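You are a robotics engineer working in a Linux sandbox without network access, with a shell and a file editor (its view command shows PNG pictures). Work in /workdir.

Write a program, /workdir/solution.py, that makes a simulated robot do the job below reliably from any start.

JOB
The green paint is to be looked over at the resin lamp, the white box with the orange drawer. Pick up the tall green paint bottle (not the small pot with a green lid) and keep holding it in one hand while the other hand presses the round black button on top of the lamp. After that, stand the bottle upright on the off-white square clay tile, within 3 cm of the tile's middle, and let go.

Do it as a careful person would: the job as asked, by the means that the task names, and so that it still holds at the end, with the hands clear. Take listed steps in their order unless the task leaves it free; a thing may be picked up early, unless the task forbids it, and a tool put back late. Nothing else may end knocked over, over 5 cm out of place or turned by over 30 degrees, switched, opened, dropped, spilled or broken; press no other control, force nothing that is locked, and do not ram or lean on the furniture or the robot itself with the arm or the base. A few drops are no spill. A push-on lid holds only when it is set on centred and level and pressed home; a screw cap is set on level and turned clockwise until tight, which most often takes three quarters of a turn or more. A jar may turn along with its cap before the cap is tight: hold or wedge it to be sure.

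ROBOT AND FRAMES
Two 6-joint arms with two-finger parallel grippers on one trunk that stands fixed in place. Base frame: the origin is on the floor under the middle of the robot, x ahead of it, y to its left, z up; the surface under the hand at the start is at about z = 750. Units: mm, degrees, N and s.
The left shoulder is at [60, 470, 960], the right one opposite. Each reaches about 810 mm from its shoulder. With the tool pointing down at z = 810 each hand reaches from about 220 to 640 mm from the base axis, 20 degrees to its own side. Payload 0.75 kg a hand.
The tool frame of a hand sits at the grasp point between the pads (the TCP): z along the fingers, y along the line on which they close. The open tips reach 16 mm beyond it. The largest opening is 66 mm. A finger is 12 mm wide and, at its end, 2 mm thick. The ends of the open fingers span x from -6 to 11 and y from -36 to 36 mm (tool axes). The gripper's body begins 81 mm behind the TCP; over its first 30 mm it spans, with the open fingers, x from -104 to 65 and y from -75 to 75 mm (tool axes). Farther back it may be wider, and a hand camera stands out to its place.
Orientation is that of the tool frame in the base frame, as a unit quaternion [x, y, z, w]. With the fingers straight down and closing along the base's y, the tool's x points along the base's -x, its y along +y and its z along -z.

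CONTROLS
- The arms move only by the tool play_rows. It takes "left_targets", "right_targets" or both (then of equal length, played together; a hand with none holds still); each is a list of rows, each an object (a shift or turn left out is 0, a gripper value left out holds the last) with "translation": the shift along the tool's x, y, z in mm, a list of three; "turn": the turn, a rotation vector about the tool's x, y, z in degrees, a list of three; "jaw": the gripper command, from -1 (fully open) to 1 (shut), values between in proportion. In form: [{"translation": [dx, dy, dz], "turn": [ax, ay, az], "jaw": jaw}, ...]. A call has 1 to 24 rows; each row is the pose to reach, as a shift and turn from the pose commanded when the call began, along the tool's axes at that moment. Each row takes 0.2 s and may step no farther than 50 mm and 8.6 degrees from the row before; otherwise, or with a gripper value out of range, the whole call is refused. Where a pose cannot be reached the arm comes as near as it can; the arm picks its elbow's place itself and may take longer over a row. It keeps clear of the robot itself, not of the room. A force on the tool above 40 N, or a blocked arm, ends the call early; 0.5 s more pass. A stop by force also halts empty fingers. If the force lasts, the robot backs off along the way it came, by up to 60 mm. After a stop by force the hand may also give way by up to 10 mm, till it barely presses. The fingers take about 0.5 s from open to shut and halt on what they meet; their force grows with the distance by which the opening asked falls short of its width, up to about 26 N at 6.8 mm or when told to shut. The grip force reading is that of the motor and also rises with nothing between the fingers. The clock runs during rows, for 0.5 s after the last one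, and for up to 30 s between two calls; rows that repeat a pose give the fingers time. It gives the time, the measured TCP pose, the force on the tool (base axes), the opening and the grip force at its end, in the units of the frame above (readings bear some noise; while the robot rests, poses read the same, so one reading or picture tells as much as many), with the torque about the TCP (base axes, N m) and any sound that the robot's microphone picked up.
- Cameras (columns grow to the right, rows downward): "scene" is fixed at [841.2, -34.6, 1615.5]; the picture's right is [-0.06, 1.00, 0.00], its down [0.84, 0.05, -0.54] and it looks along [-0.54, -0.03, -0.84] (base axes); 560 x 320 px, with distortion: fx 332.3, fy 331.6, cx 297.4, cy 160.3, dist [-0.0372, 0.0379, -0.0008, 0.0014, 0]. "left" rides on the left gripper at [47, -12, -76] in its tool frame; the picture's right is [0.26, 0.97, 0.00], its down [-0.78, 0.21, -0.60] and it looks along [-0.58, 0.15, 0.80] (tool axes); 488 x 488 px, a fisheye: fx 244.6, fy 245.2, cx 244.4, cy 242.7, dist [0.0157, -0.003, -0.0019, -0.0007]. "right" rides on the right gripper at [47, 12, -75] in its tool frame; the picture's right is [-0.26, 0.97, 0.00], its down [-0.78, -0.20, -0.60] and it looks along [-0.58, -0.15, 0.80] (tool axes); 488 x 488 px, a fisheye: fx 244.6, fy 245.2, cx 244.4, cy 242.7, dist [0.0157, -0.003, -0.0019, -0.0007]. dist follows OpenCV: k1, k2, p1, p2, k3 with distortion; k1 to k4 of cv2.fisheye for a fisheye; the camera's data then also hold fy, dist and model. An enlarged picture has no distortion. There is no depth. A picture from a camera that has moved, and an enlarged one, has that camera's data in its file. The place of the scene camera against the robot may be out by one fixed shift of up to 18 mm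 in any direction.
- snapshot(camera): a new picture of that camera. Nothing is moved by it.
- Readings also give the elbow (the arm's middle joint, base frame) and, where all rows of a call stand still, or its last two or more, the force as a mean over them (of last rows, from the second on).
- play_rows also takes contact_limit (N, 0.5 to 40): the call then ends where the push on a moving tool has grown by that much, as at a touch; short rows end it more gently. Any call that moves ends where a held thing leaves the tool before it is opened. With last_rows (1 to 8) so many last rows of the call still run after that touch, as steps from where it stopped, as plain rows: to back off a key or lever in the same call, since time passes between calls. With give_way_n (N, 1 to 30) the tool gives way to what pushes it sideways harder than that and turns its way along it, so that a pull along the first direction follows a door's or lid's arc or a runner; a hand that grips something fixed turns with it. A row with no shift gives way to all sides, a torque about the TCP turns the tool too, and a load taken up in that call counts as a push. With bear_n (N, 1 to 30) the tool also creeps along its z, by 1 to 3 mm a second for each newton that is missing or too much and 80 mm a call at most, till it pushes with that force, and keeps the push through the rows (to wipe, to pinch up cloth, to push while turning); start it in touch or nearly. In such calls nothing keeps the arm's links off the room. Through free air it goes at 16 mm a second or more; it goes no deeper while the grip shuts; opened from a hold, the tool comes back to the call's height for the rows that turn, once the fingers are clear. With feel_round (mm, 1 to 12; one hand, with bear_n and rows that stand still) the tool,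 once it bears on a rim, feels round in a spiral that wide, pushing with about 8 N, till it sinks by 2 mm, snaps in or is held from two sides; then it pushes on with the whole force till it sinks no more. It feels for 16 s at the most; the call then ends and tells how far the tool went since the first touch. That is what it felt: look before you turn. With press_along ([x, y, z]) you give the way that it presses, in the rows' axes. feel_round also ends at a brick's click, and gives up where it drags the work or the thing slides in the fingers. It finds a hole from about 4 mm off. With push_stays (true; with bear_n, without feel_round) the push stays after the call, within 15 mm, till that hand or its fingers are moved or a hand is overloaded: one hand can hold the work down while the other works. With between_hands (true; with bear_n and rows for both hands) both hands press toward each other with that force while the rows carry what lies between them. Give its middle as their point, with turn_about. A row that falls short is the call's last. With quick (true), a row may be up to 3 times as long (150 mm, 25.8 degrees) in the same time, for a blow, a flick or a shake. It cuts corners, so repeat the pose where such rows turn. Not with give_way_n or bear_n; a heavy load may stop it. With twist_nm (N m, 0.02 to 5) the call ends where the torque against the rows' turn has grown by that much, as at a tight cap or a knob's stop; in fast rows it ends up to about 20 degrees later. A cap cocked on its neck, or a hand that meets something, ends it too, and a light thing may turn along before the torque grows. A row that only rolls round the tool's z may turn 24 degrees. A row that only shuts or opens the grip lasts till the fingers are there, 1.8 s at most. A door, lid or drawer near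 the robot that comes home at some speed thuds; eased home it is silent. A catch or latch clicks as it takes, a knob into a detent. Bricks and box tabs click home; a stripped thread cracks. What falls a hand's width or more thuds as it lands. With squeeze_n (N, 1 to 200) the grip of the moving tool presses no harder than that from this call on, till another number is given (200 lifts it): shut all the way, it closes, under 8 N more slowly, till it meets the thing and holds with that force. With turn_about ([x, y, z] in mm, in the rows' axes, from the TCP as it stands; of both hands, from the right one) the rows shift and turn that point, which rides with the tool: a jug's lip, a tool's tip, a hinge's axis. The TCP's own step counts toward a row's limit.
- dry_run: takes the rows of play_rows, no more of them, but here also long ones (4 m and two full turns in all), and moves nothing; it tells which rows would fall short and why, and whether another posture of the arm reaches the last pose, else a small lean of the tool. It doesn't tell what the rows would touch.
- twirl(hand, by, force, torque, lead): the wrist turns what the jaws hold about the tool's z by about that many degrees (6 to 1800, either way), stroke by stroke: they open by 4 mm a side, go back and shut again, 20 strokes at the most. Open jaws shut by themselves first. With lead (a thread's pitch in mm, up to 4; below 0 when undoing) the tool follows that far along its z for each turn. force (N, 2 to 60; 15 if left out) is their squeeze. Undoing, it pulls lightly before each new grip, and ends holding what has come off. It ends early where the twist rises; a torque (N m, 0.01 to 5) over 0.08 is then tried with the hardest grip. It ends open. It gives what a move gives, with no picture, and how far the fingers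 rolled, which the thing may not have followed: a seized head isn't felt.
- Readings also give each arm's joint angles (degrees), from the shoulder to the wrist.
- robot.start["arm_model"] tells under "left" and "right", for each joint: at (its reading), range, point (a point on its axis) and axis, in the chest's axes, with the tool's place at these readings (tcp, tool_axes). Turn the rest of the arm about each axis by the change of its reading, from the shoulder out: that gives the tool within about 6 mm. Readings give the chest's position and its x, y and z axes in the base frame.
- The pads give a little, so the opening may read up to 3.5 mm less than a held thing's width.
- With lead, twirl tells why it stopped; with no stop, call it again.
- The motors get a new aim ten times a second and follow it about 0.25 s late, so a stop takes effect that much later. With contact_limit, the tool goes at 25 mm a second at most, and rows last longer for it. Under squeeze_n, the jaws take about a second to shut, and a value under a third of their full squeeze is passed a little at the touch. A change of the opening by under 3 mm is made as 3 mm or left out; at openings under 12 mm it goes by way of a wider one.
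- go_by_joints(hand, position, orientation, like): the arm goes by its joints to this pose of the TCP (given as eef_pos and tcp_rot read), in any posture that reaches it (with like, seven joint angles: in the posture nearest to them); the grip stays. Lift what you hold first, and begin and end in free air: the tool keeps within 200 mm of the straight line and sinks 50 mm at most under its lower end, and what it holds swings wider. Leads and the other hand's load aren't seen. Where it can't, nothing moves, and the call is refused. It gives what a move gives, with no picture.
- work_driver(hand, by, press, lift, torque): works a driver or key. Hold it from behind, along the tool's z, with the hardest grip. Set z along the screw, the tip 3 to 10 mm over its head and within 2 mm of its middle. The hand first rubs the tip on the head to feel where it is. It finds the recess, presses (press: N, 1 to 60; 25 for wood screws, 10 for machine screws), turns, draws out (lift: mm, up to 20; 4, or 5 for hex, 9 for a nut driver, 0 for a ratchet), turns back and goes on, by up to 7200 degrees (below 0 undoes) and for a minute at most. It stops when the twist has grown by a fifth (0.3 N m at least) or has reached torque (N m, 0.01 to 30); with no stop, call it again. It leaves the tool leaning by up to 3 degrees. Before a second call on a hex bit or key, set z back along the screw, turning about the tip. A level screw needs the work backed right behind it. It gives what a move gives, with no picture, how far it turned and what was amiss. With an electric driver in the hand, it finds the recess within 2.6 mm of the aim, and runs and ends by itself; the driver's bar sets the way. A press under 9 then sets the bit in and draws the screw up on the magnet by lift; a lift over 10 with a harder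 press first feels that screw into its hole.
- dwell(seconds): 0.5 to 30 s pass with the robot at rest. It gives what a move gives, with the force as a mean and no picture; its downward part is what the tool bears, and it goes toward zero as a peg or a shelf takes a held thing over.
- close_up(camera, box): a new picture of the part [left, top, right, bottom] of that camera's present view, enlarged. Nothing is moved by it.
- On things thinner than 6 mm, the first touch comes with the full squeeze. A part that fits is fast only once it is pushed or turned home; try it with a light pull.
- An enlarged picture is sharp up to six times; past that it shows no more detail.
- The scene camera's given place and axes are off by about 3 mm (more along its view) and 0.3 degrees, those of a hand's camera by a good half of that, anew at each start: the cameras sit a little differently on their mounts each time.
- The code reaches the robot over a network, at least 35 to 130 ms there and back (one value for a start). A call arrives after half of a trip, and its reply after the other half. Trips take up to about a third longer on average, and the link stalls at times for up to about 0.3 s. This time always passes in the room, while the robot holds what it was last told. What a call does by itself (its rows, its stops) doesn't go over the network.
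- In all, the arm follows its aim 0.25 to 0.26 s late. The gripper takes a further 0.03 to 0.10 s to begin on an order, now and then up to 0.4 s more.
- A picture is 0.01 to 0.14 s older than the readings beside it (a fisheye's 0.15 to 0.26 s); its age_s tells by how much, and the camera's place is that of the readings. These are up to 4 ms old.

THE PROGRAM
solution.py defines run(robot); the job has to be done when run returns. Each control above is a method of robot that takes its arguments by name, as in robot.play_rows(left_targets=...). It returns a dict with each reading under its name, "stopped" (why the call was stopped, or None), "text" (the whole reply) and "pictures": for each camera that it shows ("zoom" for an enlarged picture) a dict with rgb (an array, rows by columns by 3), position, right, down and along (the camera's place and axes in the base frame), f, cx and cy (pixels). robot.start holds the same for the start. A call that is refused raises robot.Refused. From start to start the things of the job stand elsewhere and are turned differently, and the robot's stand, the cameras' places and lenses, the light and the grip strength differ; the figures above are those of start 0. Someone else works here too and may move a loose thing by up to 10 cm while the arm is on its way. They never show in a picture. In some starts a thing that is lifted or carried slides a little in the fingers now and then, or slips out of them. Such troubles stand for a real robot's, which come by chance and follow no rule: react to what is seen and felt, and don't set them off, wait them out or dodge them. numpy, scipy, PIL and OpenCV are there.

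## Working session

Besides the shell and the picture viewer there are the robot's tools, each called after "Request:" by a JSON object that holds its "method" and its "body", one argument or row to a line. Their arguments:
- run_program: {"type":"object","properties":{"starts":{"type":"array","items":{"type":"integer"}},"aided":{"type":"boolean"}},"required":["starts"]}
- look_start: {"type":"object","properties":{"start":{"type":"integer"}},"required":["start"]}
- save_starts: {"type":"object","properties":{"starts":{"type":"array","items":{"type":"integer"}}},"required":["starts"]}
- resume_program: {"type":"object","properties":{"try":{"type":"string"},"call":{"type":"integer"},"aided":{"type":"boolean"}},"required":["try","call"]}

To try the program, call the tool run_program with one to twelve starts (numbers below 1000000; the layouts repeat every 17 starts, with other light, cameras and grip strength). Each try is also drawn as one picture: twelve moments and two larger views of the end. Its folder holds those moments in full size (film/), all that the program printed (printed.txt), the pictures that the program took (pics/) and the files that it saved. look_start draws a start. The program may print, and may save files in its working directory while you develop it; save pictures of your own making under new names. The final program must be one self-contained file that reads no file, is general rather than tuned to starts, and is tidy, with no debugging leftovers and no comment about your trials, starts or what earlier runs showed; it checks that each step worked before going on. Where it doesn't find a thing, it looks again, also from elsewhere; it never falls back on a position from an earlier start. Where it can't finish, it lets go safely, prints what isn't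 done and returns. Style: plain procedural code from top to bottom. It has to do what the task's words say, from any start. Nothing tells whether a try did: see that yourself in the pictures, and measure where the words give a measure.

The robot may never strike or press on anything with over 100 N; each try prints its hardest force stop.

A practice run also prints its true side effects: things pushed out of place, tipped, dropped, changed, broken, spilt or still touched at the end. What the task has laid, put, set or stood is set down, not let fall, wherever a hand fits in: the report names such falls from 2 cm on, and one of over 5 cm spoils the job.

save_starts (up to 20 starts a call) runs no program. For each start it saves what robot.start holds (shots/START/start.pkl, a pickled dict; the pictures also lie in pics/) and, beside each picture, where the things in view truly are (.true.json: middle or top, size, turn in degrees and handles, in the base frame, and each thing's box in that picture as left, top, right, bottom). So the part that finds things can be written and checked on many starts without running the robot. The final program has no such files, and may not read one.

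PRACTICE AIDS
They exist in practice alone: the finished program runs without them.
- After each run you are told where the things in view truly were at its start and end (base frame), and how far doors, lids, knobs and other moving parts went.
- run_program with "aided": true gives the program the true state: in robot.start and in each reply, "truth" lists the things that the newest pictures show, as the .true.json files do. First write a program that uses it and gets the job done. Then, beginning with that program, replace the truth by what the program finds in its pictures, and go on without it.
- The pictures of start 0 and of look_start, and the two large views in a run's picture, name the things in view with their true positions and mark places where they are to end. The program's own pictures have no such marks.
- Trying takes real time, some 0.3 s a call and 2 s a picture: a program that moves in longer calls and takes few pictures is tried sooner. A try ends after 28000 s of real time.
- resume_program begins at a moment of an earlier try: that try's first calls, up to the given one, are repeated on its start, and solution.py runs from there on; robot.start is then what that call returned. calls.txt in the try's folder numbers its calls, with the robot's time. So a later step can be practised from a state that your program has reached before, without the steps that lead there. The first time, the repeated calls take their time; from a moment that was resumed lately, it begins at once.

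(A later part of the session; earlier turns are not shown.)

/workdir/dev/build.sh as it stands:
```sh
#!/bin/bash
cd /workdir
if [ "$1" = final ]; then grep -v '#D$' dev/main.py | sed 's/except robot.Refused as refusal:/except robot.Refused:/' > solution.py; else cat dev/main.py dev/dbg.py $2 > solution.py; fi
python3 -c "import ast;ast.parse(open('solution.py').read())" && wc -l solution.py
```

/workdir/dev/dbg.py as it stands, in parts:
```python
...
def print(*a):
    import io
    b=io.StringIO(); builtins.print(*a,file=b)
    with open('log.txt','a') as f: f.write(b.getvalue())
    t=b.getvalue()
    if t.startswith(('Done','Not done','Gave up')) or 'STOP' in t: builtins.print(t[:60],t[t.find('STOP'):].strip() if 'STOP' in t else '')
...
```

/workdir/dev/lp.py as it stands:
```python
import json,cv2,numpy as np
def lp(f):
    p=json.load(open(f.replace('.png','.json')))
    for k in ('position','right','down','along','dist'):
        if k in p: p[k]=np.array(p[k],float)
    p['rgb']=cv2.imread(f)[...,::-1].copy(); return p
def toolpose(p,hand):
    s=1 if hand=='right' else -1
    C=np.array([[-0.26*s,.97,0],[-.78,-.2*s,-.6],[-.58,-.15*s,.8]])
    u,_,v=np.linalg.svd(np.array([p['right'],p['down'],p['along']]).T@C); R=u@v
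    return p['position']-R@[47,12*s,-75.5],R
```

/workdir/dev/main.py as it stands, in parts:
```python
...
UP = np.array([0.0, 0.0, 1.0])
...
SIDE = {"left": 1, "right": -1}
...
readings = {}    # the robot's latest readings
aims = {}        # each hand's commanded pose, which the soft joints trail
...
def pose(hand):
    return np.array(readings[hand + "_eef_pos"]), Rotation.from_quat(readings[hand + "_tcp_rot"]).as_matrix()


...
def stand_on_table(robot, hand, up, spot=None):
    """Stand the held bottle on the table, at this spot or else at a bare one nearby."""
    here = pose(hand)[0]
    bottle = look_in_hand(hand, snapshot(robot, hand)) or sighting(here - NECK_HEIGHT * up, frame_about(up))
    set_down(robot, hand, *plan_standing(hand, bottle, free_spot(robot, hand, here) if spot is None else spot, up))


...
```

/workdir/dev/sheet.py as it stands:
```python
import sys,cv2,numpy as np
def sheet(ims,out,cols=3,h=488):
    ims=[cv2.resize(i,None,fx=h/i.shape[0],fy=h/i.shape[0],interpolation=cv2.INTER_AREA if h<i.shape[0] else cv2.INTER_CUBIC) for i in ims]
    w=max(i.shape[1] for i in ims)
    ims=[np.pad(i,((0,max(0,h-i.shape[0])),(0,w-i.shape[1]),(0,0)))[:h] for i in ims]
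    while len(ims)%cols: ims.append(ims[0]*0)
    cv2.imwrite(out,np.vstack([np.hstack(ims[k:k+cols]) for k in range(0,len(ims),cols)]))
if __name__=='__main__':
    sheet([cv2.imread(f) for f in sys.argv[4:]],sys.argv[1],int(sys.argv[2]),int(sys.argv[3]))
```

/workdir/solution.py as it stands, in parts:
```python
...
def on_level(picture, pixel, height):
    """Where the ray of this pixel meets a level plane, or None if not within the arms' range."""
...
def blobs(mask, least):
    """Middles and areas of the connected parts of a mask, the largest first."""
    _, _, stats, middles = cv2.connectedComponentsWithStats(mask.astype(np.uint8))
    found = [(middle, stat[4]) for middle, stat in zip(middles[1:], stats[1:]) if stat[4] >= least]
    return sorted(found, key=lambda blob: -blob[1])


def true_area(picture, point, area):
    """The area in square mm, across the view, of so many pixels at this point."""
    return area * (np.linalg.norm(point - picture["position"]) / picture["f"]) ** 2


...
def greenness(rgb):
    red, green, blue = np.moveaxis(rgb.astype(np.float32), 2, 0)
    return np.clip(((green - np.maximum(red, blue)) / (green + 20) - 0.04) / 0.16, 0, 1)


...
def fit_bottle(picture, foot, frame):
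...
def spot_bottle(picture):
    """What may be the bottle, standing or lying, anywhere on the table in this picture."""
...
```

View /tmp/a.png

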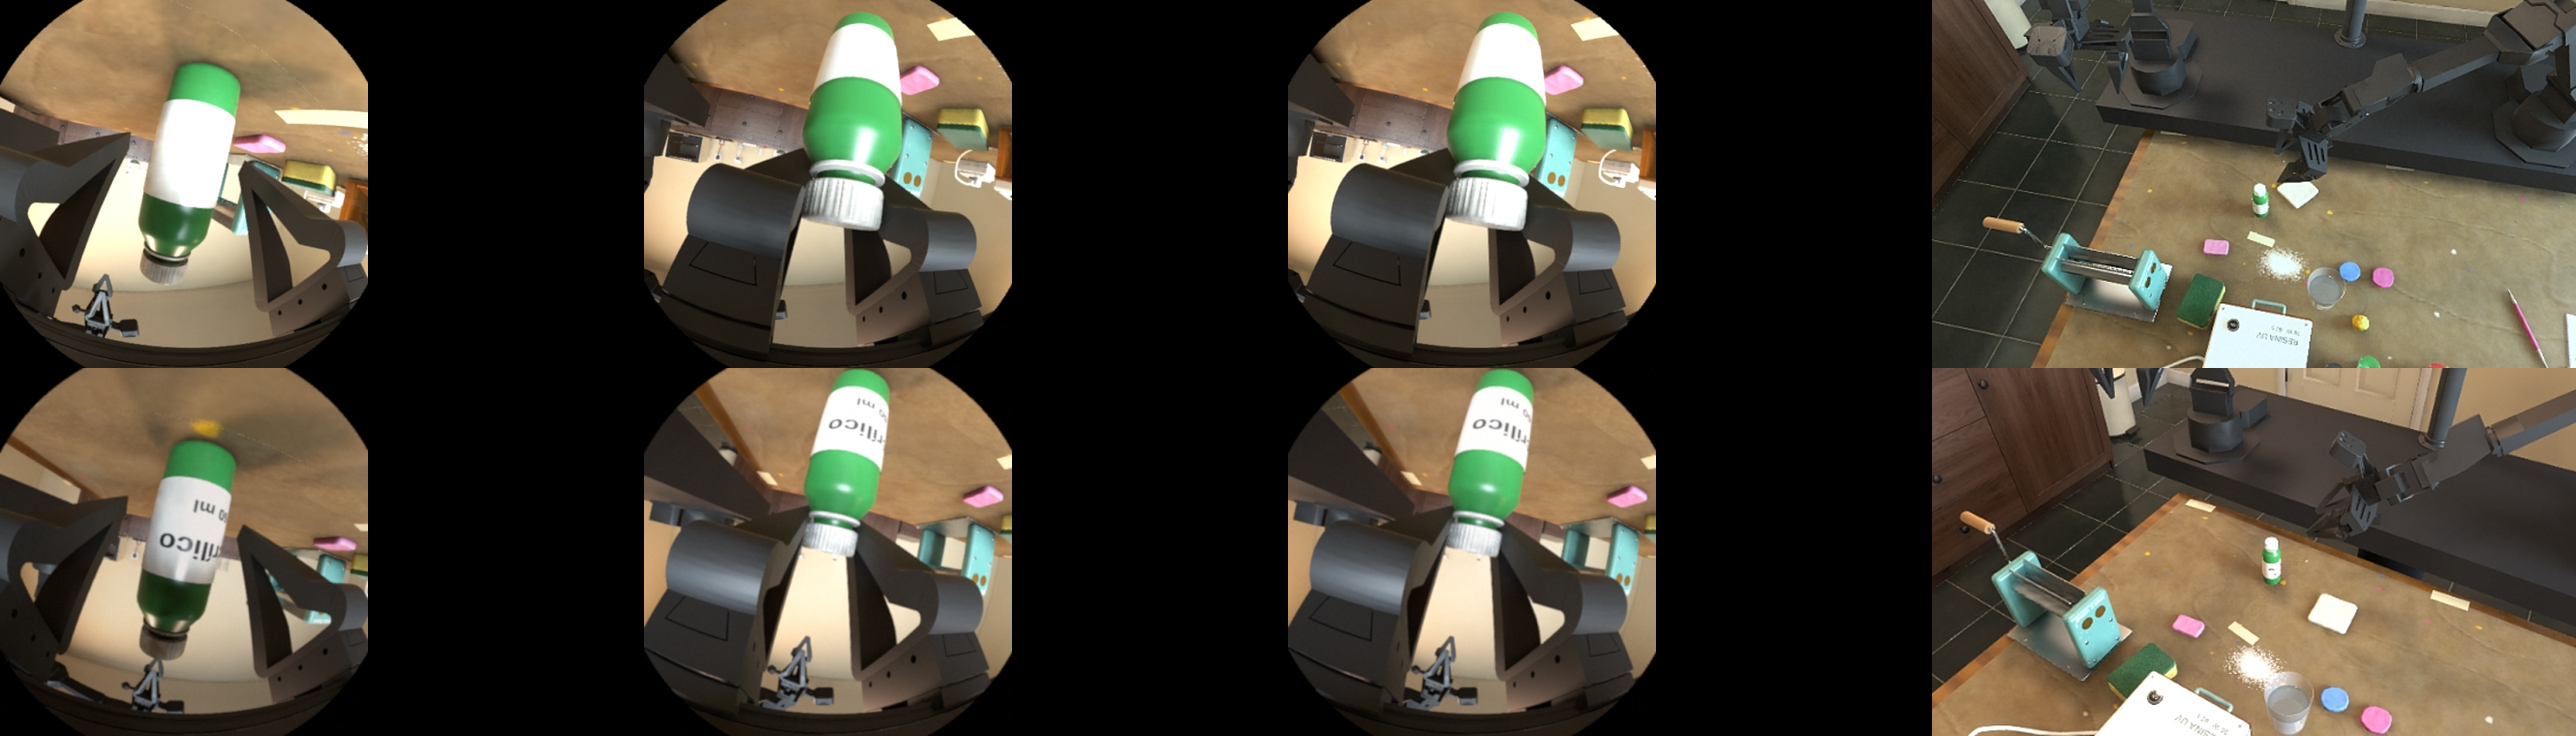

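Request:
{"method": "run_program", "body": {
  "starts": [4001]
}}

```text
start 4001: the program ran to its end; ended at 124 s after 115 calls; force stops 0; side effects: none; picture: runs/042_start4001/film.png
truly, at the start (base frame, mm): acrylic paint bottle middle [361.0, -162.0, 799.0], turned -8.0 degrees; resin lamp button middle [635.0, -130.0, 843.0], slid to -0.0 (shut 0.0, open 2.0); dry clay tile middle [279.0, -69.0, 754.0], turned -128.0 degrees; lid middle [361.0, -162.0, 846.0], turned -8.0 degrees; clay disc middle [461.0, 70.0, 754.0], turned -90.0 degrees; rinsing cup middle [525.0, 22.0, 788.0], turned -90.0 degrees; clay disc middle [460.0, 140.0, 754.0], turned -90.0 degrees; yellow clay ball middle [566.0, 100.0, 763.0]; green paint pot lid middle [649.0, 119.0, 779.0], turned -90.0 degrees; pink polymer clay slab middle [460.0, -220.0, 754.0], turned -84.0 degrees; clay roller crank middle [566.0, -443.0, 874.0], turned to 0.0 degrees (shut 0.0, open 360.0); resin lamp drawer middle [633.0, -80.0, 774.0], slid to 0.0 (shut 0.0, open 100.0); green paint pot middle [649.0, 119.0, 765.0], turned -90.0 degrees; resin pot lid middle [672.0, 59.0, 779.0], turned -90.0 degrees; back roller middle [594.0, -395.0, 855.0], turned to 0.0 degrees (shut 0.0, open 360.0); resin pot middle [672.0, 59.0, 765.0], turned -90.0 degrees
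truly, at the end (base frame, mm): acrylic paint bottle middle [276.0, -73.0, 807.0], turned -11.0 degrees; resin lamp button middle [636.0, -130.0, 843.0], slid to -0.0 (shut 0.0, open 2.0); dry clay tile middle [279.0, -70.0, 754.0], turned -128.0 degrees; lid middle [276.0, -72.0, 854.0], turned -11.0 degrees; clay disc middle [461.0, 70.0, 754.0], turned -90.0 degrees; clay disc middle [460.0, 140.0, 754.0], turned -90.0 degrees; rinsing cup middle [525.0, 22.0, 788.0], turned -90.0 degrees; clay roller crank middle [566.0, -443.0, 874.0], turned to 0.0 degrees (shut 0.0, open 360.0); back roller middle [594.0, -395.0, 855.0], turned to 0.0 degrees (shut 0.0, open 360.0); yellow clay ball middle [566.0, 100.0, 763.0]; pink polymer clay slab middle [460.0, -220.0, 754.0], turned -84.0 degrees; resin lamp drawer middle [633.0, -80.0, 774.0], slid to 0.0 (shut 0.0, open 100.0); green paint pot lid middle [649.0, 119.0, 779.0], turned -90.0 degrees; green paint pot middle [649.0, 119.0, 765.0], turned -90.0 degrees; sponge middle [585.0, -215.0, 766.0]; resin pot lid middle [672.0, 59.0, 779.0], turned -90.0 degrees
truly, parts that move: resin lamp button slides from 0 (shut) to 2 (open) mm: -0 at the start, -0 to 1.5 on the way, -0 at the end; clay roller crank turns from 0 (shut) to 360 (open) degrees: 0 at the start, 0 to 0 on the way, 0 at the end; resin lamp drawer slides from 0 (shut) to 100 (open) mm: 0 at the start, 0 to 0 on the way, 0 at the end; back roller turns from 0 (shut) to 360 (open) degrees: 0 at the start, 0 to 0 on the way, 0 at the end
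Done.
```

```bash
cd /workdir && sed -n 8,60p runs/042_start4001/log.txt | cut -c1-190; cat > dev/x_stand.py <<'E'

_run = run
def run(robot):
    robot.start.update(robot.play_rows(left_targets=[{}]))
    readings.update(robot.start)
    aims.update({hand: pose(hand) for hand in SIDE})
    aims["left"] = (aims["left"][0] + [3, -6, 27], aims["left"][1])
    stand_on_table(robot, "left", UP, np.array([361., -172, 750]))
    print("Done")
E
dev/build.sh dbg dev/x_stand.py
```

```text
      close-up [ 350.4 -177.5  750. ] axis [-0.4 -0.7] 0.91 0.97 
take left {'left': np.float64(12.053297819452139), 'right': np.float64(0.75)}
park>travel>move r 4.9 [ 353.1 -418.5 1086.3] lag [-3.1 -1.5  3.7] F [13  3  6] w 65.9 J [  9 -17 103   0  84   0] 
take_bottle>pick_up>set_jaw l 5.6 [348.9  60.5 997.7] lag [ 0.1 -0.2  1.1] F [-1  0 -1] w 65.9 J [54 30 57  0 92 54] 
pick_up>travel>move l 10.6 [320.5 -62.  884.7] lag [ 0.   1.5 -8.7] F [-3  3  3] w 65.9 J [  59   30  102  129   18 -140] 
    guess spot_bottle [ 364.1 -167.9  762.8] axis [4.6 1.1] 0.89 1.0 
pick_up>close_in>nudge l 13.3 [ 351.3 -102.3  844.1] lag [ 0.7 -0.2 -6.6] F [-7 13  5] w 65.9 J [  58   42   87  119   17 -124] 
    bottle [ 364.3 -166.4  762. ] axis [4.8 0.8] 0.9 1.0 tool [38.   1.1 97.8]
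pick_up>close_in>nudge l 15.0 [ 362.9 -134.9  824.6] lag [-1.4 -1.6 -5.9] F [-6 14  8] w 65.9 J [  59   50   76  113   15 -116] 
    bottle [ 363.2 -165.4  760.3] axis [ 5.8 -0.9] 0.89 1.0 tool [41.6 -3.  57.6]
pick_up>close_in>nudge l 16.6 [ 368.2 -168.6  804.7] lag [-1.3 -0.9 -5.5] F [-4 13  9] w 65.9 J [ 60  58  63  94  13 -96] 
    bottle [ 361.8 -163.   758.1] axis [ 7.  -2.3] 0.86 1.0 tool [44.1 -0.1 17.5]
take_bottle>pick_up>set_jaw l 17.9 [ 368.3 -168.9  804.7] lag [-1.4 -0.6 -5.5] F [-4 13  9] w 30.3 J [ 60  58  63  93  12 -95] 
take_bottle>pick_up>move l 22.4 [ 367.6 -165.9  848.4] lag [ 0.7 -3.  26.3] F [  7 -12 -12] w 29.6 J [ 60  53  64  64  14 -66] 
pick_up>move>nudge l 24.6 [ 368.4 -168.4  871.2] lag [ 0.6 -3.5 29.8] F [ 4 -7 -9] w 29.6 J [ 60  51  64  63  14 -64] 
    held [ 363.5 -160.5  824.4] axis [ 7.3 -2.8] 0.86 0.99 tool [44.7  1.9 16.5]
press_button>move r 29.4 [ 583.2 -170.4  956.3] lag [2.  0.9 0.9] F [-17  -8   0] w 29.6 J [29 27 80  0 33  0] 
    guess spot_button [ 643.4 -131.1  829.4] axis [ 0.8 -0.2] 0.9 1.0 
press_button>nudge r 32.5 [ 615.6 -147.9  901.7] lag [1.7 1.7 0.9] F [-18 -11   3] w 29.6 J [30 38 71  0 30  0] 
    button [ 642.1 -135.2  834.6] axis [ 1.4 -0.3] 0.95 1.0 tool [20.4 -2.2 70.3]
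press_button>nudge r 34.3 [ 633.4 -138.1  885.2] lag [ 1.4 -0.6  0.5] F [-7 -4  3] w 29.6 J [30 43 65  0 30  0] 
    button [ 640.7 -135.8  837.2] axis [ 2.  -0.2] 0.95 1.0 tool [25.3 -1.3 41.4]
press_button>push_down r 35.4 [ 633.4 -137.7  882.4] lag [ 0.2 -3.  -2.7] F [5 3 4] w 29.6 J [30 43 66  0 29  0] 
press_button>push_down r 36.3 [ 632.8 -140.1  877.7] lag [-0.4 -2.9 -4. ] F [3 4 5] w 29.6 J [30 43 67  0 28  0] 
press_button>push_down r 37.3 [ 632.1 -140.4  874.7] lag [-0.5 -3.2 -5. ] F [4 2 5] w 29.6 J [30 43 68  0 27  0] 
press_button>push_down r 38.2 [ 632.3 -140.5  871. ] lag [-1.  -3.4 -5.3] F [2 2 5] w 29.6 J [30 44 68  0 26  0] 
press_button>push_down r 39.2 [ 631.8 -140.9  867.1] lag [-0.9 -3.4 -5.4] F [4 3 5] w 29.6 J [30 44 68  0 26  0] 
press_button>push_down r 40.1 [ 630.9 -141.2  862. ] lag [-0.1 -3.1 -4.3] F [0 0 5] w 29.6 J [30 44 69  0 25  0] 
press_button>push_down r 41.0 [ 631.5 -141.2  859.8] lag [-0.1 -2.9 -6.1] F [-4 -1  7] w 29.6 J [30 44 69  0 25  0]  heard: click
click off target [-0.2 -0.2  0.3]
press_button>push_down r 42.6 [ 634.  -140.5  859.4] lag [ -4.9  -4.9 -18.6] F [ 7  4 13] w 29.6 J [29 44 69  0 22  0] 
press_button>swing_up r 44.8 [ 634.6 -139.8  903.8] lag [ 3.4 -0.6 29.3] F [ 6  4 -6] w 29.6 J [29 40 70  0 23  0] 
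park>rise>move r 46.2 [ 633.7 -139.4  941. ] lag [ 0.9 -0.4 29. ] F [-2  0 -8] w 29.6 J [29 38 64  0 33  0] 
rise>move>nudge r 47.3 [ 635.8 -139.9  970.4] lag [-0.3 -0.3 28.6] F [10  5 -4] w 29.6 J [29 36 64  0 33  0] 
park>travel>move r 51.5 [ 353.8 -418.3 1086.1] lag [-3.8 -1.7  3.9] F [11  4  3] w 29.6 J [  9 -17 103   0  84   0] 
    guess spot_tile [497.6   8.7 750. ] axis [-5.   9.5] 0.8 1.0 
      close-up [498.3   9.  750.2] axis [-8.9 18.4] 0.8 1.0 
    guess spot_tile [460.2 -87.  750.1] axis [-17.4   5.1] 0.76 1.0 
      close-up [461.9 -86.9 750.4] axis [-27.8   7.4] 0.72 1.0 
    guess spot_tile [ 540.5 -360.4  750.1] axis [ 5.8 -0.2] 0.73 1.0 
      close-up [ 542.2 -358.8  750.2] axis [ 9.8 -4.6] 0.75 1.0 
    held [ 363.5 -163.4  836.2] axis [ 6.9 -1.8] 0.86 0.99 tool [44.6  1.5 16.1]
view_tile>travel>move l 56.1 [345.6 -27.5 847.3] lag [ 1.8  0.1 14.9] F [  9 -13 -11] w 28.9 J [  46   39   95   92   44 -117] 
    held [340.  -16.5 799.9] axis [ 9.8 -5. ] 0.88 0.99 tool [46.9 -0.3 13.9]
    tile [280.5 -74.6 764.7] axis [ 4.4 -0.3] 0.98 0.89 tool [ 53.3 -49.7  89.3]
stand_on_tile>bring_down>move l 59.9 [289.8 -80.8 853.7] lag [ 1.  -4.8 14.6] F [ 0  4 -5] w 28.9 J [  56   39   94  102   36 -121] 
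bring_down>move>nudge l 61.0 [291.8 -84.8 860.5] lag [-0.  -5.6 22.3] F [  0   0 -10] w 28.9 J [  56   38   94  103   35 -121] 
    held [288.1 -75.9 812.7] axis [ 7.1 -3.1] 0.88 0.99 tool [46.7 -0.3 14.2]
    tile [277.5 -74.6 759.6] axis [4.3 0.3] 0.96 0.4 tool [94.8 -6.5 38.2]
stand_on_tile>bring_down>nudge l 62.8 [288.4 -90.8 864.2] lag [-4.1  1.3 -8.6] F [ 1 -2  4] w 28.9 J [  57   39   94  110   37 -130] 
    held [287.  -84.7 815.6] axis [4.7 0.2] 0.88 0.99 tool [46.9  0.2 14.2]
    tile [278.2 -74.6 759.4] axis [4.2 0.9] 0.0 0.22 tool [102.4  -7.1  28.5]
stand_on_tile>bring_down>lower l 64.1 [284.4 -86.7 857.8] lag [-4.   1.8 -8.2] F [ 1 -2  5] w 28.9 J [  57   39   96  112   37 -132] 
946 solution.py
```

Request:
{"method": "resume_program", "body": {
  "try": "041_start4001",
  "call": 23
}}

```text
start 4001: the program ran to its end; ended at 85 s after 68 calls; force stops 0; side effects: none; picture: runs/043_start4001/film.png
truly, at the start (base frame, mm): acrylic paint bottle middle [361.0, -162.0, 799.0], turned -8.0 degrees; resin lamp button middle [635.0, -130.0, 843.0], slid to -0.0 (shut 0.0, open 2.0); dry clay tile middle [279.0, -69.0, 754.0], turned -128.0 degrees; lid middle [361.0, -162.0, 846.0], turned -8.0 degrees; clay disc middle [461.0, 70.0, 754.0], turned -90.0 degrees; rinsing cup middle [525.0, 22.0, 788.0], turned -90.0 degrees; clay disc middle [460.0, 140.0, 754.0], turned -90.0 degrees; yellow clay ball middle [566.0, 100.0, 763.0]; green paint pot lid middle [649.0, 119.0, 779.0], turned -90.0 degrees; pink polymer clay slab middle [460.0, -220.0, 754.0], turned -84.0 degrees; clay roller crank middle [566.0, -443.0, 874.0], turned to 0.0 degrees (shut 0.0, open 360.0); resin lamp drawer middle [633.0, -80.0, 774.0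], slid to 0.0 (shut 0.0, open 100.0); green paint pot middle [649.0, 119.0, 765.0], turned -90.0 degrees; resin pot lid middle [672.0, 59.0, 779.0], turned -90.0 degrees; back roller middle [594.0, -395.0, 855.0], turned to 0.0 degrees (shut 0.0, open 360.0); resin pot middle [672.0, 59.0, 765.0], turned -90.0 degrees
truly, at the end (base frame, mm): acrylic paint bottle middle [356.0, -164.0, 799.0], turned -10.0 degrees; resin lamp button middle [635.0, -130.0, 843.0], slid to -0.0 (shut 0.0, open 2.0); dry clay tile middle [279.0, -69.0, 754.0], turned -128.0 degrees; lid middle [356.0, -164.0, 846.0], turned -10.0 degrees; pink polymer clay slab middle [460.0, -220.0, 754.0], turned -84.0 degrees; rinsing cup middle [525.0, 22.0, 788.0], turned -90.0 degrees; clay disc middle [461.0, 70.0, 754.0], turned -90.0 degrees; sponge middle [585.0, -215.0, 766.0]; clay roller crank middle [566.0, -443.0, 874.0], turned to 0.0 degrees (shut 0.0, open 360.0); clay disc middle [460.0, 140.0, 754.0], turned -90.0 degrees; resin lamp drawer middle [633.0, -80.0, 774.0], slid to 0.0 (shut 0.0, open 100.0); back roller middle [594.0, -395.0, 855.0], turned to 0.0 degrees (shut 0.0, open 360.0); yellow clay ball middle [566.0, 100.0, 763.0]; resin lamp middle [670.0, -80.0, 795.0], turned -90.0 degrees; resin pot lid middle [672.0, 59.0, 779.0], turned -90.0 degrees; green paint pot lid middle [649.0, 119.0, 779.0], turned -90.0 degrees
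truly, parts that move: resin lamp button slides from 0 (shut) to 2 (open) mm: -0 at the start, -0 to -0 on the way, -0 at the end; clay roller crank turns from 0 (shut) to 360 (open) degrees: 0 at the start, 0 to 0 on the way, 0 at the end; resin lamp drawer slides from 0 (shut) to 100 (open) mm: 0 at the start, 0 to 0 on the way, 0 at the end; back roller turns from 0 (shut) to 360 (open) degrees: 0 at the start, 0 to 0 on the way, 0 at the end
Done
```

```bash
cd /workdir && cut -c1-170 runs/043_start4001/log.txt; sed -n 60,125p runs/042_start4001/log.txt | cut -c1-170
```

```text
    held [ 363.2 -169.   794.1] axis [-1.6 21.2] 0.81 1.0 tool [69.4  1.9 39.6]
by joints, in reach: False
travel>rise>move l 26.3 [ 364.7 -163.2  884.9] lag [ 3.6 -5.2 25.1] F [ 11 -16 -11] w 12.9 J [ 60  48  67  67  14 -69] 
rise>move>nudge l 27.5 [ 368.4 -165.8  905.9] lag [ 3.5 -7.8 29.2] F [ 0  0 -7] w 12.9 J [ 60  47  64  52  16 -53] 
travel><genexpr>>point_down l 29.4 [318.1 149.3 888.4] lag [ 1.9  0.7 17.5] F [  9 -12  -4] w 12.9 J [ 51  18  98   0  64 -11] 
set_down>travel>move l 32.5 [341.8 -19.4 875.6] lag [ 1.6 -6.2  9.4] F [-9 15  1] w 12.9 J [ 58  35  74   5  53 -12] 
set_down>travel>move l 35.1 [ 364.4 -177.   853.9] lag [0. 0. 0.] F [-5 10  3] w 12.9 J [ 62  70  16   7  58 -13]  left hand out of reach, approached as far as the arm ca
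travel>move>nudge l 35.8 [ 363.2 -177.8  847.5] lag [0. 0. 0.] F [-7 14  0] w 12.9 J [ 63  70  18   7  57 -13]  left hand out of reach, approached as far as the arm can: 
travel>move>nudge l 36.6 [ 363.9 -180.8  855.1] lag [  2.9 -20.5   9.1] F [-8 15  0] w 12.9 J [ 63  70  16   8  57 -13]  left hand out of reach, approached as far as the 
stand_on_table>set_down>lower l 37.3 [ 364.  -181.1  854.9] lag [0. 0. 0.] F [ 2 -4  3] w 12.9 J [ 63  70  16   8  57 -13]  left hand out of reach, approached as far as t
stand_on_table>set_down>lower l 38.1 [ 363.  -181.5  854.4] lag [  2.7 -11.7  -5.5] F [-1  4  2] w 12.9 J [ 63  70  16   8  57 -13]  left hand out of reach, approached as
stand_on_table>set_down>lower l 38.8 [ 363.  -181.5  854.3] lag [0. 0. 0.] F [-2  5  2] w 12.9 J [ 63  70  16   8  57 -13]  left hand out of reach, approached as far as t
stand_on_table>set_down>lower l 39.6 [ 362.7 -181.9  848.1] lag [  2.6 -11.5   0.2] F [ 3 -3  0] w 12.9 J [ 63  71  16   7  56 -13]  left hand out of reach, approached as
stand_on_table>set_down>lower l 40.3 [ 362.5 -183.1  850.2] lag [  5.3 -21.9  -7.9] F [-6 13  1] w 12.9 J [ 63  71  16   7  56 -13]  left hand out of reach, approached as
stand_on_table>set_down>lower l 41.1 [ 362.4 -183.1  850.3] lag [0. 0. 0.] F [-6 12  1] w 12.9 J [ 63  71  16   7  56 -13]  left hand out of reach, approached as far as t
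stand_on_table>set_down>lower l 41.8 [ 362.4 -182.3  838.4] lag [  2.7 -11.7   5.9] F [  6 -11   0] w 12.9 J [ 63  71  18   7  54 -13]  left hand out of reach, approached
stand_on_table>set_down>lower l 42.6 [ 362.3 -182.3  838.1] lag [  5.4 -23.1   0.2] F [  6 -11   0] w 12.9 J [ 63  71  18   7  54 -13]  left hand out of reach, approached
stand_on_table>set_down>lower l 43.4 [ 361.7 -184.6  844.1] lag [0. 0. 0.] F [-6 14  0] w 12.9 J [ 63  71  17   7  55 -13]  left hand out of reach, approached as far as t
stand_on_table>set_down>lower l 44.3 [ 362.  -185.3  847.5] lag [ 2.8 -9.3 -9.4] F [-7 16  0] w 12.9 J [ 63  71  16   7  55 -13]  left hand out of reach, approached as fa
stand_on_table>set_down>lower l 45.0 [ 361.9 -185.4  847.6] lag [0. 0. 0.] F [-6 12  1] w 12.9 J [ 63  71  16   7  55 -13]  left hand out of reach, approached as far as t
stand_on_table>set_down>lower l 45.8 [ 362.  -185.1  837.7] lag [ 2.9 -9.8  3.9] F [  6 -11   0] w 12.9 J [ 63  71  19   7  53 -13]  left hand out of reach, approached as
stand_on_table>set_down>lower l 46.5 [ 362.  -184.9  837.2] lag [  5.8 -19.7   1.4] F [  6 -10   0] w 12.9 J [ 63  71  19   7  53 -13]  left hand out of reach, approached
stand_on_table>set_down>lower l 47.3 [ 361.9 -185.   837.1] lag [0. 0. 0.] F [-2  4  0] w 12.9 J [ 63  71  19   7  53 -13]  left hand out of reach, approached as far as t
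stand_on_table>set_down>lower l 48.0 [ 361.8 -185.1  837.2] lag [ 3.1 -9.7 -3.1] F [-2  5  0] w 12.9 J [ 63  71  19   7  53 -13]  left hand out of reach, approached as fa
stand_on_table>set_down>lower l 48.8 [ 361.8 -185.2  837.3] lag [  6.1 -19.2  -6.2] F [-1  5  0] w 12.9 J [ 63  71  19   7  53 -13]  left hand out of reach, approached as
stand_on_table>set_down>lower l 49.5 [ 362.2 -187.6  845.4] lag [0. 0. 0.] F [-7 17  1] w 12.9 J [ 63  71  17   7  53 -13]  left hand out of reach, approached as far as t
stand_on_table>set_down>lower l 50.5 [ 361.9 -187.4  841.1] lag [ 3.1 -8.4 -1.7] F [ 4 -7  1] w 12.9 J [ 63  71  18   7  53 -13]  left hand out of reach, approached as fa
stand_on_table>set_down>lower l 51.2 [ 360.9 -187.2  838.8] lag [  7.  -16.9  -5.4] F [ 5 -8  1] w 12.9 J [ 63  71  19   7  53 -13]  left hand out of reach, approached as
stand_on_table>set_down>lower l 52.1 [ 361.7 -188.8  843. ] lag [0. 0. 0.] F [-8 19  1] w 12.9 J [ 63  71  18   7  53 -12]  left hand out of reach, approached as far as t
stand_on_table>set_down>lower l 52.9 [ 361.6 -188.7  843.1] lag [ 3.2 -7.6 -6.1] F [-7 16  2] w 12.9 J [ 63  71  18   7  53 -12]  left hand out of reach, approached as fa
stand_on_table>set_down>lower l 53.8 [ 361.1 -186.6  827.2] lag [  6.8 -17.2   3.8] F [ 2 -4 -1] w 12.9 J [ 63  70  22   7  50 -13]  left hand out of reach, approached as
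stand_on_table>set_down>lower l 54.5 [ 361.1 -187.1  828.8] lag [0. 0. 0.] F [-8 16 -1] w 12.9 J [ 63  71  21   7  50 -13]  left hand out of reach, approached as far as t
stand_on_table>set_down>lower l 55.3 [ 361.  -187.2  829.1] lag [ 3.5 -8.4 -6.3] F [-7 16 -2] w 12.9 J [ 63  71  21   7  50 -13]  left hand out of reach, approached as fa
stand_on_table>set_down>lower l 56.0 [ 361.9 -189.3  836.1] lag [0. 0. 0.] F [-9 20  0] w 12.9 J [ 63  71  20   7  51 -13]  left hand out of reach, approached as far as t
stand_on_table>set_down>lower l 56.8 [ 362.1 -190.1  838.7] lag [ 2.8 -6.4 -8.6] F [-11  21   1] w 12.9 J [ 63  71  19   7  51 -13]  left hand out of reach, approached as
stand_on_table>set_down>lower l 57.5 [ 362.  -190.1  838.7] lag [  5.7 -13.1 -14.6] F [-3  9  1] w 12.9 J [ 63  71  19   7  51 -13]  left hand out of reach, approached as
stand_on_table>set_down>lower l 58.3 [ 361.9 -190.1  838.5] lag [0. 0. 0.] F [0 0 3] w 12.9 J [ 63  71  19   7  51 -13]  left hand out of reach, approached as far as the 
stand_on_table>set_down>lower l 59.4 [ 361.6 -189.6  830. ] lag [ 3.3 -7.2  2.5] F [  6 -11   1] w 12.9 J [ 63  71  21   7  49 -13]  left hand out of reach, approached as
stand_on_table>set_down>lower l 60.2 [ 361.5 -189.3  828.3] lag [  6.5 -14.5  -1.8] F [-1  6  0] w 12.9 J [ 63  71  21   7  49 -13]  left hand out of reach, approached as
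stand_on_table>set_down>lower l 60.9 [ 361.4 -189.4  828.4] lag [  9.8 -21.6  -7.9] F [-3  7  1] w 12.9 J [ 63  71  21   7  49 -13]  left hand out of reach, approached as
stand_on_table>set_down>lower l 61.7 [ 361.3 -189.4  828.4] lag [0. 0. 0.] F [-3  5  1] w 12.9 J [ 63  71  21   7  49 -13]  left hand out of reach, approached as far as t
stand_on_table>set_down>lower l 62.4 [ 361.2 -189.5  828.4] lag [ 3.4 -7.  -6. ] F [-2  6  2] w 12.9 J [ 63  71  21   7  49 -13]  left hand out of reach, approached as fa
stand_on_table>set_down>lower l 63.2 [ 361.2 -189.7  828.4] lag [  6.8 -13.9 -12. ] F [-9 19  2] w 12.9 J [ 63  71  21   7  49 -13]  left hand out of reach, approached as
stand_on_table>set_down>lower l 64.0 [ 361.1 -192.   828. ] lag [0. 0. 0.] F [  6 -14   3] w 12.9 J [ 63  71  22   8  48 -13]  left hand out of reach, approached as far a
stand_on_table>set_down>lower l 64.8 [ 361.2 -192.1  828. ] lag [ 3.3 -5.5 -6. ] F [  9 -16   3] w 12.9 J [ 63  71  22   8  48 -13]  left hand out of reach, approached as
stand_on_table>set_down>lower l 65.5 [ 361.1 -192.3  828.1] lag [  6.8 -10.7 -12.1] F [-1  0  4] w 12.9 J [ 63  71  22   8  48 -14]  left hand out of reach, approached as
stand_on_table>set_down>lower l 66.3 [ 361.1 -192.3  828.1] lag [0. 0. 0.] F [-2  4  3] w 12.9 J [ 63  71  22   8  48 -14]  left hand out of reach, approached as far as t
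stand_on_table>set_down>lower l 67.0 [ 362.4 -193.7  828.7] lag [ 2.1 -4.  -6.6] F [ 11 -23   4] w 12.9 J [ 63  70  24   8  45 -13]  left hand out of reach, approached as
stand_on_table>set_down>lower l 67.8 [ 362.2 -193.7  828.8] lag [  5.   -8.5 -12.7] F [-12  25   2] w 12.9 J [ 63  70  24   8  45 -13]  left hand out of reach, approached
stand_on_table>set_down>lower l 68.5 [ 362.2 -193.8  828.8] lag [  7.8 -12.9 -18.7] F [-12  25   3] w 12.9 J [ 63  70  24   8  45 -13]  left hand out of reach, approached
stand_on_table>set_down>lower l 69.3 [ 362.3 -194.   828.8] lag [0. 0. 0.] F [-12  26   4] w 12.9 J [ 63  70  24   8  45 -13]  left hand out of reach, approached as far a
stand_on_table>set_down>lower l 70.0 [ 362.7 -194.4  828.7] lag [ 2.3 -4.  -5.9] F [-13  23   6] w 12.9 J [ 63  70  23   8  45 -13]  left hand out of reach, approached as
stand_on_table>set_down>lower l 70.8 [ 363.1 -195.6  828.7] lag [  4.4  -6.9 -11.9] F [  6 -13   8] w 12.9 J [ 63  70  23   8  45 -13]  left hand out of reach, approached
stand_on_table>set_down>lower l 71.5 [ 363.2 -196.6  829. ] lag [  6.5  -9.3 -18.2] F [-11  21   6] w 12.9 J [ 64  70  24   8  44 -13]  left hand out of reach, approached
stand_on_table>set_down>lower l 72.3 [ 363.2 -196.7  829. ] lag [0. 0. 0.] F [-11  24   8] w 12.9 J [ 64  70  24   8  44 -13]  left hand out of reach, approached as far a
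stand_on_table>set_down>lower l 73.0 [ 363.7 -198.1  829.5] lag [ 1.7 -1.3 -6.5] F [ 10 -22   8] w 12.9 J [ 64  70  25   8  43 -14]  left hand out of reach, approached as
stand_on_table>set_down>lower l 73.9 [ 364.  -198.6  829.7] lag [  3.3  -2.7 -12.7] F [ 10 -22  10] w 12.9 J [ 63  69  25   8  42 -14]  left hand out of reach, approached
stand_on_table>set_down>lower l 74.9 [ 364.7 -200.3  830.1] lag [  4.2  -2.6 -19.1] F [ 2 -6 11] w 12.9 J [ 63  69  27   9  40 -14] 
stand_on_table>set_down>lower l 75.6 [ 364.7 -200.3  830.1] lag [0. 0. 0.] F [ 1 -5 10] w 12.9 J [ 63  69  27   9  40 -14]  left hand out of reach, approached as far as t
stand_on_table>set_down>lower l 76.6 [ 365.2 -201.   830.3] lag [ 0.8  0.1 -6.2] F [ 10 -21  14] w 12.9 J [ 63  69  27   9  39 -14] 
stand_on_table>set_down>lower l 77.3 [ 365.2 -201.   830.3] lag [  1.8  -0.  -12.2] F [ 10 -21  14] w 12.9 J [ 63  69  27   9  39 -14]  left hand out of reach, approached
stand_on_table>set_down>lower l 78.3 [ 365.6 -201.5  830.5] lag [  2.3   0.3 -18.4] F [ 0 -4 15] w 12.9 J [ 63  68  28   9  38 -15] 
stand_on_table>set_down>lower l 79.2 [ 366.5 -202.2  830.9] lag [  2.2   1.2 -24.8] F [  8 -20  17] w 12.9 J [ 63  68  30  10  36 -15] 
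stand_on_table>set_down>let_go l 80.2 [ 366.4 -201.8  830.9] lag [  2.3   0.8 -18.8] F [-4  7 13] w 12.9 J [ 63  68  30  10  36 -15] 
set_down>let_go>set_jaw l 81.3 [ 364.5 -191.7  797.6] lag [ 4.2 -9.3 14.5] F [-10  19   5] w 65.5 J [ 63  70  30   9  38 -16] 
let_go>withdraw>move l 83.9 [ 337.6 -108.3  866. ] lag [ 3.2 -7.2 36.3] F [ 10 -20  -5] w 65.5 J [ 62  42  70  13  30 -22] 
withdraw>move>nudge l 85.2 [ 341.5 -113.2  896.7] lag [ 2.6 -9.6 41.8] F [ 4 -6 -6] w 65.5 J [ 62  39  70  13  30 -21] 
Done
stand_on_tile>bring_down>lower l 64.1 [284.4 -86.7 857.8] lag [-4.   1.8 -8.2] F [ 1 -2  5] w 28.9 J [  57   39   96  112   37 -132] 
stand_on_tile>bring_down>lower l 65.1 [282.8 -84.2 851. ] lag [-3.9  1.5 -7.4] F [0 0 4] w 28.9 J [  57   40   96  113   38 -134] 
stand_on_tile>bring_down>lower l 66.0 [282.6 -83.9 845.3] lag [-4.2  1.8 -7.7] F [ 1 -2  4] w 28.9 J [  57   40   97  114   38 -135] 
stand_on_tile>bring_down>lower l 67.0 [281.8 -83.3 839.1] lag [-3.8  1.6 -7.5] F [ 1 -1  4] w 28.9 J [  57   41   97  115   38 -136] 
stand_on_tile>bring_down>lower l 67.9 [281.1 -82.7 832.2] lag [-3.1  1.1 -6.6] F [-1  1  5] w 28.9 J [  57   42   97  116   39 -137] 
stand_on_tile>bring_down>lower l 68.9 [280.3 -81.9 824.9] lag [-1.8  0.1 -5.3] F [-4  5  6] w 28.9 J [  57   43   97  117   39 -138] 
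stand_on_tile>bring_down>lower l 69.8 [280.  -81.4 819.7] lag [-0.5 -1.2 -3.1] F [-6 11  7] w 28.9 J [  57   43   96  117   39 -138] 
stand_on_tile>bring_down>lower l 70.8 [281.1 -83.3 817.9] lag [-0.5 -0.3 -4.3] F [-6  9  7] w 28.9 J [  57   44   96  117   39 -138] 
stand_on_tile>bring_down>lower l 71.7 [281.4 -84.2 817.9] lag [-0.3  0.7 -7.3] F [-6  8  8] w 28.9 J [  57   44   96  117   39 -139] 
stand_on_tile>bring_down>lower l 72.7 [281.6 -84.6 817.9] lag [ -0.2   1.7 -10.3] F [-6  9 10] w 28.9 J [  57   44   96  117   40 -139] 
    held [279.5 -78.4 769.3] axis [5.1 0.2] 0.88 0.99 tool [46.9 -0.3 14.1]
    tile [282.7 -74.6 759.4] axis [4.3 0.3] 0.98 0.7 tool [57.5  3.  14.3]
stands_on [0.7 5.5 9.7] 0.8
stand_on_tile>let_go l 74.1 [281.7 -84.5 817.9] lag [-0.3  1.6 -4.3] F [-1  0  1] w 28.9 J [  57   44   96  117   40 -139] 
stand_on_tile>let_go>set_jaw l 75.0 [281.6 -84.4 817.8] lag [-0.2  1.5 -4.2] F [-1  0  3] w 65.9 J [  57   44   96  117   40 -139] 
let_go>withdraw>move l 77.6 [291.8  23.6 871.5] lag [0.7 1.4 9.5] F [  8 -10  -8] w 65.9 J [  46   27  117  109   46 -139] 
    end bottle [696.5 136.3 766.9] axis [-52.9 -22.1] 0.82 0.43 
    end tile [696.5 136.3 758.9] axis [0. 0.] 0.0 0.0 
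    guess spot_bottle [696.6 136.1 766.9] axis [-52.9 -22. ] 0.82 0.43 
      close-up [703.5 138.7 766. ] axis [-52.7 -22.5] 0.6 0.55 
    guess spot_bottle [256.8 -91.3 750. ] axis [-1.6 -1. ] 0.81 1.0 
      close-up [257.9 -90.8 750. ] axis [-1.7 -0.9] 0.88 1.0 
take left {'left': np.float64(0.75), 'right': np.float64(1.25)}
take_bottle>pick_up>set_jaw l 80.7 [291.6  24.  871.9] lag [0.9 1.  9.1] F [ 6 -8 -9] w 65.9 J [  46   27  117  109   46 -139] 
pick_up>travel>move l 82.5 [294.5  11.7 889.4] lag [-0.  -2.9  6.6] F [-4  4 -4] w 65.9 J [  47   26  100   65   48 -107] 
    guess spot_bottle [273.1 -78.  767.2] axis [ 3.1 -1.2] 0.91 1.0 
pick_up>close_in>nudge l 84.9 [296.1 -26.2 873.1] lag [-0.2 -2.  -5.2] F [-8 12  4] w 65.9 J [  50   33   93   66   46 -102] 
    bottle [273.2 -77.2 768.4] axis [ 3.3 -0.4] 0.9 0.99 tool [ 45.2  -1.1 109.8]
pick_up>close_in>nudge l 86.7 [286.2 -52.7 836.2] lag [-1.1 -1.8 -4.6] F [-6 12  5] w 65.9 J [  53   39   88   69   43 -102] 
    bottle [275.5 -76.6 767.7] axis [ 3.2 -0.6] 0.9 0.97 tool [35.4  1.3 64.2]
pick_up>close_in>nudge l 88.4 [277.9 -79.3 813.1] lag [-1.5 -1.  -5.3] F [-6 12  5] w 65.9 J [  56   45   83   70   41 -102] 
    bottle [276.3 -76.6 766.6] axis [ 3.1 -2.1] 0.85 0.99 tool [37.   0.1 28.4]
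take_bottle>pick_up>set_jaw l 90.0 [278.  -79.8 813. ] lag [-1.6 -0.5 -5.2] F [-6 11  5] w 31.8 J [  56   45   83   70   41 -102] 
take_bottle>pick_up>move l 94.5 [276.1 -75.5 861.4] lag [ 1.9 -4.3 21.6] F [  0   0 -10] w 31.8 J [ 56  39  83  61  44 -90] 
pick_up>move>nudge l 96.5 [279.1 -80.6 882.8] lag [ 0.8 -3.5 21.8] F [ 0  0 -8] w 31.8 J [ 56  37  82  61  44 -90] 
    held [278.1 -78.3 836.3] axis [ 3.4 -2.8] 0.87 0.99 tool [36.8  0.8 28.5]
    guess spot_tile [265.2 -84.1 750. ] axis [-3.   0.8] 0.94 0.99 
      close-up [265.5 -83.2 750. ] axis [-3.9  1. ] 0.96 0.97 
    held [278.4 -78.2 837.1] axis [ 3.1 -3. ] 0.87 0.99 tool [36.4  1.  27.9]
view_tile>travel>move l 100.0 [343.7 -54.  872. ] lag [ 1.   1.1 -6.3] F [-4  3  3] w 31.8 J [ 49  38  82  64  43 -94] 
    held [343.1 -52.3 825.1] axis [ 2.3 -2.1] 0.86 1.0 tool [37.2  0.6 28.7]
    tile [273.8 -74.4 759.9] axis [ 3.9 -0.6] 0.98 0.96 tool [ 66.9 -61.1  98.3]
stand_on_tile>bring_down>move l 103.9 [278.6 -76.  845.8] lag [-0.6 -2.2 16.9] F [  8 -13  -8] w 31.8 J [ 59  36  91  73  28 -94] 
bring_down>move>nudge l 105.0 [277.7 -77.7 862.5] lag [-0.3 -2.8 17. ] F [ 12 -14  -7] w 31.8 J [ 59  34  92  73  28 -93] 
    held [276.6 -76.1 815.1] axis [ 3.4 -2.4] 0.86 1.0 tool [37.4  1.  29.2]
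    tile [274.6 -72.6 755.1] axis [ 3.7 -0.1] 0.97 0.76 tool [85.6  1.6 65.2]
stand_on_tile>bring_down>nudge l 107.0 [278.4 -80.1 854.3] lag [-1.8  2.4 -8.8] F [ 2 -2  4] w 31.8 J [  59   36   93   82   27 -103] 
    held [278.4 -80.3 807.1] axis [1.7 0.2] 0.87 1.0 tool [37.2  0.6 29. ]
    tile [275.6 -73.8 755.6] axis [3.7 0. ] 0.98 0.74 tool [81.8 -1.9 55.6]
stand_on_tile>bring_down>lower l 108.3 [277.  -77.4 847.2] lag [-1.2  2.3 -7.7] F [ 1 -3  4] w 31.8 J [  59   36   94   84   27 -106] 
stand_on_tile>bring_down>lower l 109.3 [277.1 -76.4 841.6] lag [-1.2  2.3 -8.1] F [ 0 -3  4] w 31.8 J [  59   37   94   86   27 -108] 
stand_on_tile>bring_down>lower l 110.2 [276.9 -76.  835.1] lag [-1.   2.2 -7.6] F [ 0 -1  4] w 31.8 J [  59   37   94   87   27 -110] 
stand_on_tile>bring_down>lower l 111.2 [276.9 -75.8 828.6] lag [-0.9  2.1 -7.1] F [-1  1  4] w 31.8 J [  59   38   94   88   27 -111] 
stand_on_tile>bring_down>lower l 112.1 [276.8 -75.7 822.6] lag [-0.6  2.  -7.1] F [-1  1  4] w 31.8 J [  59   39   94   90   27 -113] 
stand_on_tile>bring_down>lower l 113.1 [276.5 -75.  817.9] lag [-0.1  1.2 -5.4] F [-3  4  5] w 31.8 J [  59   39   94   90   27 -113] 
stand_on_tile>bring_down>lower l 114.0 [276.5 -74.7 814.4] lag [ 0.2  0.5 -4.9] F [-5  6  6] w 31.8 J [  59   40   94   91   27 -114] 
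stand_on_tile>bring_down>lower l 115.0 [277.2 -75.6 813.6] lag [-0.1  0.7 -7.1] F [-7 11  7] w 31.8 J [  59   40   94   91   27 -114] 
stand_on_tile>bring_down>lower l 115.9 [277.4 -76.5 813.6] lag [ -0.3   1.5 -10.1] F [-7 11  9] w 31.8 J [  59   40   94   92   27 -115] 
stand_on_tile>bring_down>lower l 116.9 [277.8 -77.3 813.8] lag [ -0.9   2.7 -13.3] F [-7 11 12] w 31.8 J [  59   40   94   93   27 -116] 
    held [277.7 -75.9 766.2] axis [ 2.1 -2.9] 0.85 1.0 tool [38.6  0.8 27.9]
    tile [280.  -74.4 756.6] axis [3.9 0.3] 0.98 0.75 tool [47.1  3.2 32.4]
stands_on [1.5 3.  9.4] 3.7
stand_on_tile>let_go l 118.2 [277.8 -77.3 813.7] lag [-0.9  2.7 -7.2] F [-3  4  4] w 31.8 J [  59   40   94   92   27 -115] 
stand_on_tile>let_go>set_jaw l 119.2 [277.6 -76.8 812.8] lag [-0.7  2.2 -6.3] F [-1  3  2] w 65.9 J [  59   40   94   92   27 -115] 
let_go>withdraw>move l 121.7 [285.7  16.9 892.7] lag [0.4 0.7 8.7] F [  6 -12  -7] w 65.9 J [  51   20  111   81   33 -108] 
    end bottle [274.6 -77.4 767.8] axis [ 3.8 -0.2] 0.91 1.0 
```

```bash
cd /workdir && export OMP_NUM_THREADS=1 && ls runs/042_start4001/pics | grep png | tr '\n' ' '; grep -n "snap" runs/042_start4001/calls.txt | awk '$2>72 && $2<82'
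```

```text
000_left.png 000_right.png 000_scene.png 001_scene.png 002_zoom.png 003_scene.png 004_zoom.png 005_scene.png 006_zoom.png 007_zoom.png 014_left.png 016_left.png 018_left.png 021_left.png 026_left.png 029_right.png 031_right.png 033_right.png 051_scene.png 052_zoom.png 053_zoom.png 054_zoom.png 055_left.png 058_left.png 062_left.png 064_left.png 077_left.png 082_left.png 083_scene.png 084_scene.png 085_zoom.png 086_zoom.png 090_left.png 093_left.png 095_left.png 097_left.png 103_left.png 104_scene.png 105_zoom.png 106_left.png 109_left.png 113_left.png 115_left.png 128_left.png 132_left.png 66:66 72.7 s snapshot
70:70 77.6 s snapshot
71:71 77.9 s snapshot
72:72 78.8 s snapshot
```

```bash
cd /workdir && export OMP_NUM_THREADS=1 && dev/build.sh final && python3 dev/sheet.py /tmp/a.png 3 488 runs/042_start4001/pics/{082_left,083_scene,132_left}.png; cat > /tmp/t.py <<'E'
import sys; sys.path.insert(0,'dev'); sys.path.insert(0,'.')
import solution as S, numpy as np
from lp import lp
np.set_printoptions(precision=1,suppress=True)
for n in ('082_left','083_scene','132_left'):
    p=lp(f'runs/042_start4001/pics/{n}.png')
    print(n, p['position'])
    for pixel, area in S.blobs(S.greenness(p["rgb"]) > 0.5, 15)[:12]:
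        high = S.on_level(p, pixel, S.TABLE + 68)
        if high is None: print('  ',pixel,area,high); continue
        b=S.fit_bottle(p, high - 68 * S.UP, np.eye(3))
        print('  ',pixel,area,high,S.true_area(p,high,area),b['foot'],b['score'])
    for b in S.spot_bottle(p): print(b['foot'],b['score'],b['shown'])
E
python3 /tmp/t.py
```

```text
890 solution.py
082_left [285.5 112.5 860.8]
   [241.  169.3] 1447 [ 281.2 -323.7  818. ] 4646.3015675429215 [ 281.8 -235.6  786.1] 0.3677155375480652
   [259.9  94. ] 836 [282.5  14.3 818. ] 160.54599074745374 [265.2  42.2 763.8] 0.4436863362789154
   [426.9 202.3] 216 [427.5 -40.8 818. ] 164.29329510843607 [466.3 -82.4 728.6] 0.11189082264900208
   [236.1 191.8] 66 None
   [373.5 229.1] 17 None
083_scene [ 804.   -34.8 1580.6]
   [232.7 260.5] 1178 [ 590.1 -222.1  818. ] 6229.926945412347 [ 592.5 -225.8  750.2] 0.0
   [379.2 314.9] 183 [639.4 100.2 818. ] 915.9237507308192 [631.1 107.8 750. ] 0.4843810796737671
   [316.5 150.1] 113 [261.1 -91.9 818. ] 793.5339015878671 [256.7 -91.2 750. ] 0.8096266388893127
   [178.2 243.9] 108 [ 578.4 -353.8  818. ] 633.1144250667545 [ 578.7 -363.3  750. ] 0.11542371660470963
   [104.9 215.2] 65 [ 546.8 -552.   818. ] 474.95421222144006 [ 542.  -561.5  750. ] 0.2272651344537735
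   [316.2 165.1] 40 [308.1 -84.9 818. ] 265.06725970529396 [296.1 -85.3 750. ] 0.21044671535491943
   [111.3 247. ] 29 [ 615.8 -499.2  818. ] 192.7823699065935 [ 625.7 -505.6  750. ] 0.15724052488803864
   [ 98.5 237.5] 15 [ 600.9 -539.1  818. ] 105.04987841522694 [ 612.4 -546.3  750. ] 0.0
   [187.9 245. ] 15 [ 576.4 -331.3  818. ] 86.38321251414484 [ 572.  -342.2  750. ] 0.06860818713903427
[696.5 136.3 766.9] 0.8248875737190247 0.43261376
[256.7 -91.2 750. ] 0.8096266388893127 1.0
[165.7 -71.6 767.6] 0.609882116317749 0.66491497
[631.1 107.8 750. ] 0.4843810796737671 0.8286914
132_left [280.3 106.2 903.4]
   [242.4 165.2] 1424 [ 278.7 -121.4  818. ] 1406.3480028602908 [274.6 -77.4 767.8] 0.9124640822410583
   [255.2  97.2] 596 [276.8  -9.1 818. ] 205.09468462247378 [273.6 -61.5 696.8] 0.3551337718963623
   [416.9 208.5] 259 [459.7 -84.4 818. ] 328.15197482414374 [ 517.3 -143.9  715.3] 0.0
   [359.5 227.8] 77 [ 483.4 -242.   818. ] 218.48814672644878 [ 496.9 -267.7  754.5] 0.17977142333984375
   [232. 186.] 27 [ 271.6 -206.2  818. ] 47.375229311128805 [ 275.5 -217.5  771.2] 0.376466304063797
   [245.  188.2] 26 [ 288.7 -201.3  818. ] 44.28242858886749 [ 282.7 -202.9  777.3] 0.3919709324836731
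[274.6 -77.4 767.8] 0.9124640822410583 1.0
```

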